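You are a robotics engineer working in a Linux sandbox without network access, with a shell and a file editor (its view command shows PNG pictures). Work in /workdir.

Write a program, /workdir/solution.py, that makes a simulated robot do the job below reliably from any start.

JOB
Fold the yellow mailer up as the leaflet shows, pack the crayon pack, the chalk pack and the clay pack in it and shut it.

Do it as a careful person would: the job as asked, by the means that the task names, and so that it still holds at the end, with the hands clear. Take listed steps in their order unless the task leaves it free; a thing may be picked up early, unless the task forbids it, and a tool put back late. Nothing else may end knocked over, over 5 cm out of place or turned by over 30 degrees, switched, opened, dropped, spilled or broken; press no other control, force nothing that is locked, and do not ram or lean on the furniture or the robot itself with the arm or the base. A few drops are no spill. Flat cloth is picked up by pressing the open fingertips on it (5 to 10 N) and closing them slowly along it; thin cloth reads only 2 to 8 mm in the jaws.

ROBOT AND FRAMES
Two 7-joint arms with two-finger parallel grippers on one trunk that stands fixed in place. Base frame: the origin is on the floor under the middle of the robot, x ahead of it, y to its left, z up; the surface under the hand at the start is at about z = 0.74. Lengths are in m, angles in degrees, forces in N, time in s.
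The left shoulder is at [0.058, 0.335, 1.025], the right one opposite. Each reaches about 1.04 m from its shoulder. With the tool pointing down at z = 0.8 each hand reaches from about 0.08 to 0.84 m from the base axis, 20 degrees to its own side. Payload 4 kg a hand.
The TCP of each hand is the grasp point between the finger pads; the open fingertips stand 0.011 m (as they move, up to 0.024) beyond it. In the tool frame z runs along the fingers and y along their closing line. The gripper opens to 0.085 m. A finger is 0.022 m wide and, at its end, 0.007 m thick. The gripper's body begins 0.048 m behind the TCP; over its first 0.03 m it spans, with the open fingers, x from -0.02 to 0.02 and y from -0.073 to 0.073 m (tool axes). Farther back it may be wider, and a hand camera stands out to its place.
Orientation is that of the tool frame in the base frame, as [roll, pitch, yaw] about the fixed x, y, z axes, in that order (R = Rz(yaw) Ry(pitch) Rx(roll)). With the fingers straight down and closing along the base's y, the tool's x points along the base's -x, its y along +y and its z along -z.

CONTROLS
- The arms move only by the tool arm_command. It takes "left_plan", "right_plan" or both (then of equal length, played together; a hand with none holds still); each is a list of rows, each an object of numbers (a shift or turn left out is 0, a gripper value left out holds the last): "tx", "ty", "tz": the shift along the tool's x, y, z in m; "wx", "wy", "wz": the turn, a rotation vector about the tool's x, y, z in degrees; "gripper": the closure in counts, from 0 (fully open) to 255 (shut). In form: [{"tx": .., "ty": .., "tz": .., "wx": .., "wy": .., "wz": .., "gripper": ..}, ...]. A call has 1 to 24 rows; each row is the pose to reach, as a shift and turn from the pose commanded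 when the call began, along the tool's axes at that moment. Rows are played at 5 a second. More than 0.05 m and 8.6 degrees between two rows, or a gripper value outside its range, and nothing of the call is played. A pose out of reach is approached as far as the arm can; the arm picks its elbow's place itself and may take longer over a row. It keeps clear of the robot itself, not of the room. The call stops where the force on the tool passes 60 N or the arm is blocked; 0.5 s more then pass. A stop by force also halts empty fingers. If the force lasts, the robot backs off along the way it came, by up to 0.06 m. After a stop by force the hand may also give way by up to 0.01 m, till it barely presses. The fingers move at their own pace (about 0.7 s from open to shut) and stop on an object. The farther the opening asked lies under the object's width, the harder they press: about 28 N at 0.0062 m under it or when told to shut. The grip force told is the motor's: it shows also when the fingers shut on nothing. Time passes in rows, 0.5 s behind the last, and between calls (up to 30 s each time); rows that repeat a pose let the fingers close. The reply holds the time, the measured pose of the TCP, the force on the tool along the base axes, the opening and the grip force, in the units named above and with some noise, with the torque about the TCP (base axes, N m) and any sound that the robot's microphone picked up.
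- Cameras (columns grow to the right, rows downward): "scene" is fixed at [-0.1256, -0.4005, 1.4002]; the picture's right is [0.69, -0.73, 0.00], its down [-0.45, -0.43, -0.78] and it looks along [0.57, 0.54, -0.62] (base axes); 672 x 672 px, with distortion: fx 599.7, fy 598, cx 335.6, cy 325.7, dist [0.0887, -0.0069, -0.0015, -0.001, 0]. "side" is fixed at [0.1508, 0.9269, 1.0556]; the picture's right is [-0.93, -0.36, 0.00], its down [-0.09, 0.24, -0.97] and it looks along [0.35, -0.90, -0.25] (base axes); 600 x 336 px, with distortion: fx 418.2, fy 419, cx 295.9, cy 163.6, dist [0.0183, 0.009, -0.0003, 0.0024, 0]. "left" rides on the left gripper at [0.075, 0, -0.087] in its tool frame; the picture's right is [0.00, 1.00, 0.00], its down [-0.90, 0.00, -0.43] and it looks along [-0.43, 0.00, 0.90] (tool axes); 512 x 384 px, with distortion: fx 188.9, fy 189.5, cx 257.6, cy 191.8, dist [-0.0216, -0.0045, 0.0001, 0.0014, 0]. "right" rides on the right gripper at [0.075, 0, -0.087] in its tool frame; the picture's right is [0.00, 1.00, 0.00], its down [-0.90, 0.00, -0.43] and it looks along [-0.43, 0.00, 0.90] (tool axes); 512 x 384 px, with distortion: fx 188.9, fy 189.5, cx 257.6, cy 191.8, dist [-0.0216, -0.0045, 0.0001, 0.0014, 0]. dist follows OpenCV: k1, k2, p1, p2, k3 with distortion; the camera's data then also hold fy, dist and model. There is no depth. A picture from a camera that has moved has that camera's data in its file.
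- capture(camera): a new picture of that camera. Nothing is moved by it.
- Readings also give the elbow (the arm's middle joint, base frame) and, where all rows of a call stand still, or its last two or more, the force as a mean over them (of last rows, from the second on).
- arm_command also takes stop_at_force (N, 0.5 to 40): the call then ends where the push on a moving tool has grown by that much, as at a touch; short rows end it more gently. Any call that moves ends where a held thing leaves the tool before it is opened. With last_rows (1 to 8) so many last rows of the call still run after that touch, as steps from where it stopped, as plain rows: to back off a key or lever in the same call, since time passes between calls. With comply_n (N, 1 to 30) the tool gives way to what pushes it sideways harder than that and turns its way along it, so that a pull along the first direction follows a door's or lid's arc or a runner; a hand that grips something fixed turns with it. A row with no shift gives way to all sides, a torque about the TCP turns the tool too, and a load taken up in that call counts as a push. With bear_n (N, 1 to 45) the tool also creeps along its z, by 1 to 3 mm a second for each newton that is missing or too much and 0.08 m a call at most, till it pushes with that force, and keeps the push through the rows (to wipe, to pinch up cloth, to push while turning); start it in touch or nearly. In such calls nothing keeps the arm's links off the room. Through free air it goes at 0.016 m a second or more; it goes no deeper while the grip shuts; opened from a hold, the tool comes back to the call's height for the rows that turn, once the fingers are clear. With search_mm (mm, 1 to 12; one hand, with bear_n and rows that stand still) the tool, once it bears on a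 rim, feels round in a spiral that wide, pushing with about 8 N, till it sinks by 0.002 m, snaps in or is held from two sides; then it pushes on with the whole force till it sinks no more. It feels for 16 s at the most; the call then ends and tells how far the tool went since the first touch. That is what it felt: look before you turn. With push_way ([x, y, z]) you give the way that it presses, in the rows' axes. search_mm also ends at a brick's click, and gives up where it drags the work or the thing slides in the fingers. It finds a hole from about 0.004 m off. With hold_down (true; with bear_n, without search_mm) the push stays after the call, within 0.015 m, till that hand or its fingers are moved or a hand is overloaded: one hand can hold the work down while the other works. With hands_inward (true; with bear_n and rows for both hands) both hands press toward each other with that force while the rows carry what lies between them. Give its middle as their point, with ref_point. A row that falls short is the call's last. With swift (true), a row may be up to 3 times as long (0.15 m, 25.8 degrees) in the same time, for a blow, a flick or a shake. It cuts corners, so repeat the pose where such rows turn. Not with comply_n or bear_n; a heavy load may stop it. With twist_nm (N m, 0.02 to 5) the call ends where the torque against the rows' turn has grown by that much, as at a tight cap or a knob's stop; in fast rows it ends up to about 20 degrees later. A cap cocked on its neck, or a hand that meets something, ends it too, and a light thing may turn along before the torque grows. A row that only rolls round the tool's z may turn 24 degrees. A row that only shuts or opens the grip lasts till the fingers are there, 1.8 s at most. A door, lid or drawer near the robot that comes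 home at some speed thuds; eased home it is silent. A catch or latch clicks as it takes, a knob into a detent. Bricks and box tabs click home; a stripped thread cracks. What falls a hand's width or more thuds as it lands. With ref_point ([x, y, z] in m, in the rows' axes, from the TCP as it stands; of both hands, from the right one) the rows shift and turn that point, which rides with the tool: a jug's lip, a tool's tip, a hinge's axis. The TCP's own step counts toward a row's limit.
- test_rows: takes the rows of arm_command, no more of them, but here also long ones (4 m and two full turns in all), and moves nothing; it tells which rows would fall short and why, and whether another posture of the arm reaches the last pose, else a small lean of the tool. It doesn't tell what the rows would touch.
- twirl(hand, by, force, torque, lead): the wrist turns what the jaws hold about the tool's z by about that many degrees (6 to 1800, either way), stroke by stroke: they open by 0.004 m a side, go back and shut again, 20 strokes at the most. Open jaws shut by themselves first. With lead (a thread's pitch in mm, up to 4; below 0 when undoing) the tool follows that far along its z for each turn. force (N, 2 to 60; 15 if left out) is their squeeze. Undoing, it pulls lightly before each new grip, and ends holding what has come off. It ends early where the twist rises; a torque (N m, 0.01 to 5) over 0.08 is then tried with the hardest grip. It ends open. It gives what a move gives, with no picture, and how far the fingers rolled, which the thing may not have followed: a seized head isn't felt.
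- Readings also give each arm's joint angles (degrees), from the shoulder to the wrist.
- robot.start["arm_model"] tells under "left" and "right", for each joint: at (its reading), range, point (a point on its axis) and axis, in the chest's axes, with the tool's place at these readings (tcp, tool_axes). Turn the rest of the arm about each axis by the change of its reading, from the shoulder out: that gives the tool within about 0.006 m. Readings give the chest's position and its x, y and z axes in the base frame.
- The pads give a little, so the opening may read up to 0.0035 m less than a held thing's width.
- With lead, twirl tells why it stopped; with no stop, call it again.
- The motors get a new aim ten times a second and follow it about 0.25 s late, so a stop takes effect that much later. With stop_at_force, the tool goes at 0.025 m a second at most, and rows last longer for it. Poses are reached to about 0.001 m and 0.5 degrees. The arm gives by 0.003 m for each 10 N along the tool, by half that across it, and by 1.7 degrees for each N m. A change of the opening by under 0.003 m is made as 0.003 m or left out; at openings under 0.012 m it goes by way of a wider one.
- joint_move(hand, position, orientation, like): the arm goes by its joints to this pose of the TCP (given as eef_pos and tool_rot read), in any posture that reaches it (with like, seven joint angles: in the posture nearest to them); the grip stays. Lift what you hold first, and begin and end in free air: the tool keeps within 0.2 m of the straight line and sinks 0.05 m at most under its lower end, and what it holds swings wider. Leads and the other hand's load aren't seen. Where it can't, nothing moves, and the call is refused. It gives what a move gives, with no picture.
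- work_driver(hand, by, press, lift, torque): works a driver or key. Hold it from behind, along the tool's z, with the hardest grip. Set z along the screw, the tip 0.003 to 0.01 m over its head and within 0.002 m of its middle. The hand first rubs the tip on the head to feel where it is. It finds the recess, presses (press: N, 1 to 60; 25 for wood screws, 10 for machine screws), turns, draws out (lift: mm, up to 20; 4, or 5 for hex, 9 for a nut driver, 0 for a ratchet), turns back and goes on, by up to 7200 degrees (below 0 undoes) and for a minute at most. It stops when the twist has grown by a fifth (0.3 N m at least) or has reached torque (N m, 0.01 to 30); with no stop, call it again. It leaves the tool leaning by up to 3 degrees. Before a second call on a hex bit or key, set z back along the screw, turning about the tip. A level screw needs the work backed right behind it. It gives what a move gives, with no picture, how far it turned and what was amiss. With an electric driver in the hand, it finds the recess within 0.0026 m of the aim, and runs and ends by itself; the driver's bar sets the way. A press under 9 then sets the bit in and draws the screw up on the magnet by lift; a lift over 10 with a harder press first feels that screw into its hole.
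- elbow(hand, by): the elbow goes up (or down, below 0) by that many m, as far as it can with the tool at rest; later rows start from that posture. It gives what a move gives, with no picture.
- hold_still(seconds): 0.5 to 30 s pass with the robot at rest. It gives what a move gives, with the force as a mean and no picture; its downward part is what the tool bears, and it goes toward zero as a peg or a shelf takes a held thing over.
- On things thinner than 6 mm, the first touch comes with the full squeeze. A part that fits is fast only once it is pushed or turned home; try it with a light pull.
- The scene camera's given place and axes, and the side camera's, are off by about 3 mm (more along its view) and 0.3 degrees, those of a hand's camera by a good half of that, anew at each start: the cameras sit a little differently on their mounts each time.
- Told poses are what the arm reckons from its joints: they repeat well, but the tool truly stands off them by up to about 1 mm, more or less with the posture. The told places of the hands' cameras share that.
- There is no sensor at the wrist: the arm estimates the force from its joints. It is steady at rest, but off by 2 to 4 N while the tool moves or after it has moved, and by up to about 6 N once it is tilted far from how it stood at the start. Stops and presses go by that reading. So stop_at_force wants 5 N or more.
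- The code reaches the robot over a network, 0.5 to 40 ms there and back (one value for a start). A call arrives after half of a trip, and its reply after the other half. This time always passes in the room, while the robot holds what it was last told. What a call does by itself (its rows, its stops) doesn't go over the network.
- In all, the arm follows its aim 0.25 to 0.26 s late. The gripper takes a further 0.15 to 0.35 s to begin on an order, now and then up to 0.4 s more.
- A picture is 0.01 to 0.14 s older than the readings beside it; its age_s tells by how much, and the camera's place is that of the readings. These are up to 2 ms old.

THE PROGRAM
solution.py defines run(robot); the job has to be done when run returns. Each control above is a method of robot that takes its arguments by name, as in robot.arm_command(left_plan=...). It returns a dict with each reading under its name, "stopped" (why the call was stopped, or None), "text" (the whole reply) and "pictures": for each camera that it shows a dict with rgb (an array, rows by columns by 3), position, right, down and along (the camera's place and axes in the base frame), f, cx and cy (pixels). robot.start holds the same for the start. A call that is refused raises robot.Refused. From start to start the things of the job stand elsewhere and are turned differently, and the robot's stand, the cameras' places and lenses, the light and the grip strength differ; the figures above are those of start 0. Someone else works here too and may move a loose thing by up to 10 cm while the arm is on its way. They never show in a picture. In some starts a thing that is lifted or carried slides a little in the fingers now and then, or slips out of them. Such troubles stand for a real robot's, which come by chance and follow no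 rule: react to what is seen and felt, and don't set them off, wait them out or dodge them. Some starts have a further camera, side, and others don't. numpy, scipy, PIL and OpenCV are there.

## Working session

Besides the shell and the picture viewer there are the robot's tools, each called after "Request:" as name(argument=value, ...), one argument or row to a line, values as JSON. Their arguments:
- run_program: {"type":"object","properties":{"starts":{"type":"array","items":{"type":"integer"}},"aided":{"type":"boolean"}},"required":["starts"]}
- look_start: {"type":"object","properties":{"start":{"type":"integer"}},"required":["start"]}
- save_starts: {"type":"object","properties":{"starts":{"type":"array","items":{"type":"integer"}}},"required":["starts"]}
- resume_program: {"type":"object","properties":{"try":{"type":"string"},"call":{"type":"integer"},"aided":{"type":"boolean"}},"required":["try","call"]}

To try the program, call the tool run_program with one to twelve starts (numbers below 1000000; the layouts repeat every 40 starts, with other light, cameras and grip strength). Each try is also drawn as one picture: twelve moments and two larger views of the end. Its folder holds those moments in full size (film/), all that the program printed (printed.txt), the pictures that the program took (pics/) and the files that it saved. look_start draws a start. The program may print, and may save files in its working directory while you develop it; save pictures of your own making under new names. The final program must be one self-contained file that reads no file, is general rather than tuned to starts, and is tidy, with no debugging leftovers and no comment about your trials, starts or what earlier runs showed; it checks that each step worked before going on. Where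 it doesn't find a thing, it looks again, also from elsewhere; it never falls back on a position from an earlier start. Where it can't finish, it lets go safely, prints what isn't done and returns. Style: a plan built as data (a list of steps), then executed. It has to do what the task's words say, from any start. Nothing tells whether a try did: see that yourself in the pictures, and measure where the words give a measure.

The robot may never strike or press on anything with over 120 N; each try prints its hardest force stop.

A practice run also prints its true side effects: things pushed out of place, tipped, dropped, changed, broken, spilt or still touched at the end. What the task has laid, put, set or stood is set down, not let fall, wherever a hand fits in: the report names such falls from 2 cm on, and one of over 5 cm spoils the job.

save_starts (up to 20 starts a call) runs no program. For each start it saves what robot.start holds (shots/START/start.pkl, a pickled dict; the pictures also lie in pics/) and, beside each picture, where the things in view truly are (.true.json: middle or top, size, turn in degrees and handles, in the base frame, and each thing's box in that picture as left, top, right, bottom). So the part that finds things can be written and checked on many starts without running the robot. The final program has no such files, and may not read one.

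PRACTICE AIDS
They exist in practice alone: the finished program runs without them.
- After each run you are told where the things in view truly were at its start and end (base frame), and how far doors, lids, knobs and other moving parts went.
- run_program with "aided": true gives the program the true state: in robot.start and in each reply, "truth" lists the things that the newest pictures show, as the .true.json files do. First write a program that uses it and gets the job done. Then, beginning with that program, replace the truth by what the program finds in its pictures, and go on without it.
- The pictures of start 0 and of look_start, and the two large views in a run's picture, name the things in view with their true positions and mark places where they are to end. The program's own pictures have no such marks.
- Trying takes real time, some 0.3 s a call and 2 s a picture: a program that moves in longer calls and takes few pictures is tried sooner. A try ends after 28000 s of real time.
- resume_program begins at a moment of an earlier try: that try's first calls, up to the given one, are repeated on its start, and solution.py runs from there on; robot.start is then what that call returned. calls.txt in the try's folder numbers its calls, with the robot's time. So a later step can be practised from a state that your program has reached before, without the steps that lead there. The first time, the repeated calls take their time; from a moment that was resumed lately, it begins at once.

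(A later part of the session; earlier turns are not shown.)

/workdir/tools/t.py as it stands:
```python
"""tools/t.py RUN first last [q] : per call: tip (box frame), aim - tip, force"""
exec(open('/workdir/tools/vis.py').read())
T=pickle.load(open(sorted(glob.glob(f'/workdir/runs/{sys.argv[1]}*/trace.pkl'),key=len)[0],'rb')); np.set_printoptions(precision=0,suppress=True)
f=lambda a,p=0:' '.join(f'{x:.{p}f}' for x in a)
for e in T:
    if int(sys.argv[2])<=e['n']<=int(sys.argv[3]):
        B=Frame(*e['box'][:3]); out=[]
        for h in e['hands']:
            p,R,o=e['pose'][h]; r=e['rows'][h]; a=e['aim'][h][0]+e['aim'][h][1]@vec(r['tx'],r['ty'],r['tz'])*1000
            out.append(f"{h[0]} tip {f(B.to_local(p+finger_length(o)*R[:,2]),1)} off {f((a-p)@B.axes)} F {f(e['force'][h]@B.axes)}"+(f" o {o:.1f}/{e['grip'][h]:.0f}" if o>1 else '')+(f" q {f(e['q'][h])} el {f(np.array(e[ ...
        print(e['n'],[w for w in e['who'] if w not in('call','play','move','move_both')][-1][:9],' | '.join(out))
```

```bash
cd /workdir; grep -v "in box\|packs" runs/063_start52/log.txt | sed -E 's/ +/ /g; s/ the / /g' | awk '/roll right/{p=1} p' | grep -v "push c\|pack c\|wing in" | cut -c1-150; python3 tools/t.py 063_start52 258 270
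```

```text
[250 364s F37] roll right side over: [431. 241.9 -95. ] bw=70 rfe=92 rbe=73 row=46 rwt=55 riw=12 lfe=94 | q0.93 [-0.3 -0.9 0. ] rfe-6 rbe+19 rwt-4 riw
 [268] heard: click
[277 407s F34] lock right side: [446.4 252.2 -88. ] fw=91 bw=89 lid=0 rfe=90 row=90 rwt=82 riw=97 lfe=94 | q0.90 [ 0.5 -0.4 0.2] rwt+26 riw-17 lfe-5
[286 428s F2] bring mailer back: [434. 242.3 -95. ] lid=0 rfe=89 rwt=82 riw=97 lfe=94 | q0.90 [-0.3 -1.4 -0.4] rwt+12 riw-12
[302 455s F31] bring mailer back: [433. 241.2 -95. ] lid=0 rwt=82 riw=97 lfe=86 lbe=88 low=42 lwt=57 liw=25 | q0.83 [-0.2 -1.7 -0.4] rwt+12 riw-12 lbe
 [313] stopped in row 3 (left hand): held thing left tool; commanded pose is now measured one
 [317] heard: click
[328 492s F36] lock left side: [432.7 240.9 -95. ] lid=0 rwt=82 riw=97 lbe=89 low=90 lwt=95 liw=84 | q0.88 [-0.3 -1.6 -0.7] lid+4 rwt+12 riw-12
[470 695s F7] fold tuck flap: [468.5 130.9 -95. ] lid=0 tuck=60 rwt=82 riw=97 | q0.79 [-0.3 -1.4 -0.3] rwt+12 riw-12
 [481] stopped in row 4 (right hand): held thing left tool; commanded pose is now measured one
[488 727s F15] shut lid: [421. 139.8 -95. ] lid=92 tuck=88 rwt=82 riw=97 | q0.64 [ 0.8 0.9 -0.6] rwt+12 riw-12
258 lock_side r tip 177.0 -18.1 85.1 off 1 -0 -0 F 0 -1 1 o 51.9/0
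259 lock_side r tip 126.2 -12.1 49.8 off 1 0 -0 F 1 -1 1 o 51.9/0
260 lock_side r tip 78.1 -12.1 54.8 off 1 0 -1 F -0 -0 2 o 40.5/0
261 lock_side r tip 74.9 -13.2 16.3 off 2 1 -1 F -0 -1 1 o 35.1/1
262 lock_side r tip 79.5 -12.3 14.7 off 2 0 -0 F -1 -2 -1 o 26.7/1
263 lock_side r tip 78.3 -13.5 15.1 off 6 1 -1 F -9 -0 -3 o 20.9/4
264 lock_side r tip 82.9 -13.7 15.3 off 4 2 -1 F -5 -2 0 o 15.5/2
265 lock_side r tip 81.7 -13.8 14.9 off 7 2 -1 F -11 -1 -1 o 12.5/5
266 lock_side r tip 81.2 -15.2 15.0 off 8 3 -1 F -12 -2 1 o 10.8/25
267 lock_side r tip 81.2 -15.3 15.0 off 8 3 -13 F -4 -7 18 o 10.8/24
268 lock_side r tip 81.2 -14.9 12.4 off 8 3 -22 F 2 -10 32 o 10.8/24
269 lock_side r tip 85.9 -13.3 12.3 off 4 1 0 F -7 -0 -1 o 20.4/3
270 lock_side r tip 88.7 -12.7 78.2 off 1 1 -1 F 1 -1 0
```

```bash
cd /workdir; python3 tools/t.py 063_start52 251 257; python3 tools/t.py 063_start52 271 274;  python3 tools/t.py 063_start52 473 485; python3 tools/t.py 063_start43 451 458
```

```text
251 pinch_ear l tip -88.9 0.2 65.3 off -1 0 -0 F -0 1 0 o 22.0/0
252 pinch_ear l tip -88.7 -0.0 21.2 off -1 0 -0 F -1 -1 0 o 22.0/0
253 pinch_ear l tip -89.5 0.4 20.9 off -0 0 -0 F -2 -1 1 o 3.2/37
254 pinch_ear l tip -87.9 0.9 20.6 off -2 -0 -9 F 1 -4 20 o 3.2/37
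255 pinch_ear l tip -84.3 0.8 18.8 off -6 -0 -12 F 4 -5 27 o 3.2/37
256 pinch_ear l tip -84.1 2.8 12.4 off -6 -2 -11 F 7 -1 23 o 4.1/38
257 pinch_ear l tip -82.5 3.4 8.8 off -7 -3 -11 F 7 0 27 o 4.1/38
271 lock_side r tip 87.1 -12.5 61.6 off 2 1 -13 F 7 -4 20
272 lock_side r tip 88.3 -12.5 70.6 off 1 0 -1 F 0 -0 1
273 lock_side r tip 88.8 -12.5 130.5 off 1 0 -1 F 1 1 1
274 lock_side l tip -89.6 0.0 130.4 off -0 0 -0 F -2 -0 -1 o 20.0/0
473 shut_lid r tip 4.8 61.8 219.0 off -0 -1 -0 F -0 -1 0 o 66.4/0
474 shut_lid r tip 7.2 57.4 167.8 off 1 -1 1 F -0 -1 2 o 66.4/0
475 shut_lid r tip 6.9 24.2 130.7 off 1 0 -1 F -1 -1 5 o 31.6/1
476 shut_lid r tip -0.0 -9.5 100.5 off 0 -0 -0 F 2 -0 3 o 32.3/2
477 shut_lid r tip -0.4 -15.8 88.7 off 0 -1 -0 F 1 0 4 o 32.3/4
478 shut_lid r tip -0.5 -20.0 76.0 off 0 -0 1 F 3 -1 5 o 32.8/4
479 shut_lid r tip -0.2 -29.3 70.7 off 0 -1 -1 F 1 0 6 o 57.3/1
480 shut_lid r tip -0.3 -34.2 53.5 off 0 -3 -7 F 2 0 15 o 59.6/10
481 shut_lid r tip 0.2 -34.4 62.5 off -0 -32 60 F 2 -1 3 o 56.8/0
482 shut_lid l tip -260.0 -59.5 250.0 off -0 -0 0 F -2 -1 0 | r tip -0.1 -66.1 122.0 off 0 -0 -0 F 1 -1 2 o 54.7/0
483 shut_lid r tip -0.4 -32.1 110.3 off 0 0 -0 F 1 -1 2
484 shut_lid r tip 0.3 -32.3 61.3 off -0 0 1 F 1 -1 1
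485 shut_lid r tip 0.5 -31.9 130.4 off -0 -0 -0 F 0 -0 1
451 shut_lid r tip 6.8 53.0 169.2 off 1 2 1 F -1 -1 -1 o 65.9/0
452 shut_lid r tip 6.9 22.6 131.5 off 1 2 -2 F 1 -1 4 o 31.6/2
453 shut_lid r tip -0.3 -11.3 101.3 off 0 1 -1 F -1 -2 4 o 32.3/3
454 shut_lid r tip -0.3 -17.8 89.1 off 0 1 -1 F -1 -1 3 o 32.3/3
455 shut_lid r tip -0.3 -21.8 77.1 off 0 1 -1 F -2 -2 3 o 32.8/4
456 shut_lid r tip -0.2 -32.0 70.3 off 0 1 -1 F -1 -2 3 o 56.8/2
457 shut_lid r tip -0.3 -37.9 46.2 off 0 1 -1 F -2 -1 3 o 56.4/1
458 shut_lid r tip 0.1 -66.7 121.8 off -0 0 0 F -0 -1 0 o 56.0/0
```

```bash
cd /workdir && wc -l src/*.py
```

```text
  113 src/10_base.py
  111 src/20_model.py
  180 src/30_vision.py
   46 src/32_track.py
   32 src/34_table.py
   64 src/36_packs.py
   94 src/40_arms.py
  111 src/50_cell.py
  244 src/60_flat.py
  123 src/70_sides.py
  147 src/75_pack.py
   98 src/80_lid.py
   91 src/90_plan.py
 1454 total
```

```bash
cd /workdir && cat src/10_base.py src/20_model.py src/40_arms.py
```

```text
"""Fold the yellow mailer as its leaflet shows, pack the three art packs in it and shut it.

Lengths are in mm, angles in degrees, forces in N. Most paths are written in the mailer's own
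frame: its origin is on the table under the middle of the floor, u points to the robot's right,
v toward the lid and z up. A side is +1 (right) or -1 (left).

Card springs back, so each crease is bent well past the angle at which it has to rest.
"""
from collections import namedtuple
from itertools import product

import cv2
import numpy as np
from scipy.optimize import least_squares
from scipy.spatial.transform import Rotation

TABLE = 740.0
U, V, Z = np.eye(3)
HANDS = ("left", "right")
SIDE = {1: "right", -1: "left"}


class Trouble(Exception):
    """Something didn't go as planned; the step may be tried again."""


# ---------------------------------------------------------------- geometry

def vec(*values):
    return np.array(values, float)


def sin(degrees):
    return np.sin(np.radians(degrees))


def cos(degrees):
    return np.cos(np.radians(degrees))


def turn(axis, degrees):
    """The rotation about a unit axis."""
    return cv2.Rodrigues(np.asarray(axis, float) * np.radians(degrees))[0]


def wrap(degrees, period=360):
    return (degrees + period / 2) % period - period / 2


def unit(vectors):
    return vectors / np.maximum(np.linalg.norm(vectors, axis=-1, keepdims=True), 1e-9)


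def raised(out, angle):
    """The level direction out, raised by an angle."""
    return cos(angle) * out + sin(angle) * Z


def lean(u=0, v=0, spin=0):
    """Tool axes with the fingers down and the wrist leaning toward +u and +v. Without spin the jaws
    close along u and the camera is on the robot's side."""
    return turn(V, u) @ turn(U, -v) @ turn(Z, spin) @ np.column_stack([-V, -U, -Z])


def lead(axes, way):
    """The corner of the shut fingertips that leads along a way, from their middle."""
    shares = way @ axes[:, :2]
    return axes[:, :2] @ (np.where(np.abs(shares) > 1e-3, np.sign(shares), 0) * (11, 7))


def thickness(axes, way):
    """How far the shut fingers, which widen behind their tips, stand out along a way."""
    corners = np.array([(x, s * y, z) for x in (-11, 11) for s in (-1, 1) for y, z in ((7, 0), (12, -6))])
    return (corners @ axes.T @ way).max()


def give(axes, force):
    """How much farther the arm has to aim in order to push with a force."""
    return axes @ ((0.72, 0.72, 0.31) * (force @ axes))


def finger_length(opening):
    """How far the fingertips stand beyond the TCP."""
    return np.sqrt(57.5 ** 2 - (opening / 2 - 5.7) ** 2) - 33.2


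Pose = namedtuple("Pose", "place axes opening")


class Frame:
    """A frame on the table: where its origin lies and how its u axis is turned."""

    def __init__(self, x, y, yaw):
        self.x, self.y, self.yaw = x, y, yaw
        self.origin, self.axes = vec(x, y, TABLE), turn(Z, yaw)

    def to_base(self, points):
        return self.origin + np.asarray(points, float) @ self.axes.T

    def to_local(self, points):
        return (np.asarray(points, float) - self.origin) @ self.axes

    def tip(self, point, axes, opening=0.0, width=None):
        """The pose with the middle of the fingertips at a point. width is that of a thing which keeps
        the jaws from reaching their opening."""
        back = finger_length(opening if width is None else width) * axes[:, 2]
        return Pose(self.to_base(np.asarray(point, float) - back), self.axes @ axes, opening)

    def low(self, point, axes, opening=0.0, width=None):
        """The same, with the fingertips' lowest corner at the point's height."""
        return self.tip(np.asarray(point, float) - lead(axes, -Z)[2] * Z, axes, opening, width)


# ---------------------------------------------------------------- the mailer

HALF_CARD = 1.4
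Panel = namedtuple("Panel", "parent hinge out outline")


def cut_blank():
    """The panels of the flat blank, parents first. Each folds up about the line through hinge
    that runs across out."""
    def mirrored(half):
        return half + [(-u, v) for u, v in reversed(half)]

    panels = {
        "floor": Panel(None, (0, 0), (0, 1), mirrored([(93.4, -49), (93.4, 49)])),
        "front wall": Panel("floor", (0, -49), (0, -1), mirrored([(90, -49), (90, -107.5), (11, -107.5), (5, -99)])),
        "back wall": Panel("floor", (0, 49), (0, 1), mirrored([(90, 49), (90, 108)])),
        "lid": Panel("back wall", (0, 108), (0, 1), mirrored([(82, 108), (82, 202.5)])),
        "tuck flap": Panel("lid", (0, 202.5), (0, 1),
                           mirrored([(77.5, 202.5), (77.5, 236), (75, 246), (68, 253.5), (58, 256.5)]))}
    ear = [(90, 52), (131, 52), (135.5, 56), (135.5, 90), (110, 105.5), (90, 106)]
    wing = [(82, 111), (95, 114), (107, 122), (117, 132), (133, 151), (133, 179), (82, 197)]
    for s, side in SIDE.items():
        for name, parent, outline in (
                ("front ear", "front wall", [(u, -v) for u, v in ear]),
                ("back ear", "back wall", ear),
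                ("lid wing", "lid", wing),
                ("outer wall", "floor", [(93.4, -50.5), (152.5, -50.5), (152.5, 50.5), (93.4, 50.5)]),
                ("wall top", f"{side} outer wall", [(152.5, -46.5), (159.2, -46.5), (159.2, 46.5), (152.5, 46.5)]),
                ("inner wall", f"{side} wall top", [(159.2, -46.5), (216.7, -43.3), (216.7, 43.3), (159.2, 46.5)])):
            panels[f"{side} {name}"] = Panel(parent, (s * outline[0][0], 0), (s, 0), [(s * u, v) for u, v in outline])
    return panels


PANELS = cut_blank()
NAMES = list(PANELS)
CORNER = vec(-230, -120)


def draw_blank():
    """Which panel covers each square millimetre of the flat blank; -1 where there is none."""
    drawing = np.full((390, 460), -1, np.int32)
    for k, panel in enumerate(PANELS.values()):
        cv2.fillPoly(drawing, [np.round(panel.outline - CORNER).astype(np.int32)], k)
    return drawing


def sample_outlines(spacing=4.0):
    """Points along all panel outlines: panel number, place, outward direction, and whether the
    card is cut there rather than creased."""
    samples = []
    for k, panel in enumerate(PANELS.values()):
        outline = np.array(panel.outline, np.float32)
        sense = np.sign(cv2.contourArea(outline, True))
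        for a, b in zip(outline, np.roll(outline, -1, axis=0)):
            out = sense * unit(vec(b[1] - a[1], a[0] - b[0]))
            count = int(np.linalg.norm(b - a) / spacing)
            for point in a + (b - a) * ((np.arange(count) + 0.5) / max(count, 1))[:, None]:
                u, v = np.round(point + 1.6 * out - CORNER).astype(int)
                beyond = DRAWING[v, u]
                creased = beyond >= 0 and (PANELS[NAMES[beyond]].parent == NAMES[k] or panel.parent == NAMES[beyond])
                samples.append((k, (*point, 0), (*out, 0), not creased))
    return [np.array(column) for column in zip(*samples)]


DRAWING = draw_blank()
EDGE_PANEL, EDGE_POINT, EDGE_OUT, EDGE_CUT = sample_outlines()


class Mailer:
    """A state of the mailer: x, y, yaw, then the angle of each panel's crease (0 is flat)."""

    def __init__(self, state):
        self.state = np.array(state, float)
        self.frame = Frame(*self.state[:3])
        self.fold = dict(zip(NAMES[1:], self.state[3:]))
        places = {"floor": (self.frame.axes, self.frame.to_base(HALF_CARD * Z))}
        for name, angle in self.fold.items():
            panel = PANELS[name]
            axes, origin = places[panel.parent]
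            hinge, bend = vec(*panel.hinge, 0), turn((panel.out[1], -panel.out[0], 0), angle)
            places[name] = (axes @ bend, origin + axes @ (hinge - bend @ hinge))
        self.axes, self.origins = (np.array(column) for column in zip(*places.values()))

    def changed(self, folds):
        return Mailer([*self.state[:3], *{**self.fold, **folds}.values()])

    def moved(self, x, y, yaw):
        return Mailer([x, y, yaw, *self.state[3:]])

    def carry(self, panel, directions):
        """Directions in the flat blank, as their panels now carry them in the base frame."""
        return np.einsum("...ij,...j->...i", self.axes[panel], directions)

    def place(self, panel, points):
        return self.origins[panel] + self.carry(panel, points)

    def outlines(self):
        return [self.place(k, np.pad(np.array(panel.outline, float), ((0, 0), (0, 1))))
                for k, panel in enumerate(PANELS.values())]

    def meets(self, eye, points):
        """For each panel and each line of sight, the share of the way from eye to the point at which
        the line meets that panel; infinite where it passes by."""
        start = np.einsum("kij,ki->kj", self.axes, eye - self.origins)[:, None]
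        way = (points - eye) @ self.axes
        share = -start[..., 2] / np.where(np.abs(way[..., 2]) < 1e-6, 1e-6, way[..., 2])
        spot = np.clip(start[..., :2] + share[..., None] * way[..., :2] - CORNER + 0.5, 0, (459, 389)).astype(int)
        inside = DRAWING[spot[..., 1], spot[..., 0]] == np.arange(len(NAMES))[:, None]
        return np.where(inside & (share > 0), share, np.inf)


# ---------------------------------------------------------------- the arms

FULL_OPENING = 85.2
ROWS_A_CALL = 20


class Arms:
    """Moves the hands through poses in the base frame, and keeps what they were last told and what they read."""

    def __init__(self, robot):
        self.robot, self.reading, self.clicks, self.carrying = robot, dict(robot.start), 0, False
        self.aim = {hand: self.measured(hand) for hand in HANDS}

    def call(self, control, **arguments):
        try:
            reply = getattr(self.robot, control)(**arguments)
        except self.robot.Refused as refusal:
            raise Trouble(f"{control} was refused: {refusal}") from None
        self.reading.update(reply)
        self.clicks += "click" in reply["text"]
        return reply

    def measured(self, hand):
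        axes = Rotation.from_euler("xyz", self.reading[f"{hand}_tool_rot"], degrees=True).as_matrix()
        return Pose(1000 * np.array(self.reading[f"{hand}_eef_pos"], float), axes, self.opening(hand))

    def opening(self, hand):
        return 1000 * self.reading[f"{hand}_opening"]

    def fingertips(self, hand):
        pose = self.measured(hand)
        return pose.place + finger_length(0) * pose.axes[:, 2]

    def force(self, hand):
        return np.array(self.reading[f"{hand}_ft_force"], float)

    def adopt_poses(self):
        """After a stop the robot aims at where its hands are."""
        self.aim = {hand: self.measured(hand)._replace(opening=aim.opening) for hand, aim in self.aim.items()}

    def take_posture(self, hand, place, joints):
        self.call("joint_move", hand=hand, position=[x / 1000 for x in place], orientation=[180, 0, 180], like=joints)
        self.adopt_poses()

    def move(self, hand, *way, step=40, **options):
        self.move_both({hand: way}, step, **options)

    def move_both(self, ways, step=40, **options):
        """Lead each hand through its way in rows of at most step. The hands pass their poses together."""
        paths = {hand: [self.aim[hand]] for hand in ways}
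        for k in range(max(map(len, ways.values()))):
            legs = {hand: (paths[hand][-1], way[min(k, len(way) - 1)]) for hand, way in ways.items()}
            turns = {hand: Rotation.from_matrix(a.axes.T @ b.axes).as_rotvec() for hand, (a, b) in legs.items()}
            length = max(max(np.linalg.norm(b.place - a.place) / step, np.degrees(np.linalg.norm(turns[hand])) / 8)
                         for hand, (a, b) in legs.items())
            for share in np.linspace(0, 1, max(1, int(np.ceil(length - 1e-6))) + 1)[1:]:
                for hand, (a, b) in legs.items():
                    axes = a.axes @ Rotation.from_rotvec(share * turns[hand]).as_matrix()
                    paths[hand].append(Pose(a.place + share * (b.place - a.place), axes, b.opening))
        self.play({hand: path[1:] for hand, path in paths.items()}, options)

    def row(self, hand, pose):
        aim = self.aim[hand]
        shift = (pose.place - aim.place) @ aim.axes / 1000
        twist = Rotation.from_matrix(aim.axes.T @ pose.axes).as_rotvec(degrees=True)
        closure = np.clip(255 * (1 - pose.opening / FULL_OPENING), 0, 255)
        return dict(zip(("tx", "ty", "tz", "wx", "wy", "wz", "gripper"), map(float, (*shift, *twist, closure))))

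    def play(self, paths, options):
        while any(paths.values()):
            parts = {hand: path[:ROWS_A_CALL] for hand, path in paths.items()}
            plans = {f"{hand}_plan": [self.row(hand, pose) for pose in part] for hand, part in parts.items()}
            reply = self.call("arm_command", **plans, **options)
            stopped, aims = reply["stopped"], dict(self.aim)
            if stopped:
                self.adopt_poses()
                if "stop_at_force" in options and "held thing" not in stopped:
                    return
                if self.carrying or "held thing" not in stopped:
                    raise Trouble(stopped)
                # Card that slides out from between the jaws stops a call, too; both hands go on.
                done = int(stopped.split("row ")[1].split()[0]) - 1
                left = len(max(paths.values(), key=len)) - done
                paths = {hand: paths[hand][done:] if hand in paths else [aims[hand]] * left for hand in HANDS}
                continue
            for hand, part in parts.items():
                self.aim[hand] = part[-1]
                short = np.linalg.norm(self.measured(hand).place - part[-1].place)
                if short > (3 if "out of reach" in reply["text"] else 15) + 0.8 * np.linalg.norm(self.force(hand)):
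                    self.adopt_poses()
                    raise Trouble(f"the {hand} hand can't reach its place")
            paths = {hand: path[ROWS_A_CALL:] for hand, path in paths.items()}
```

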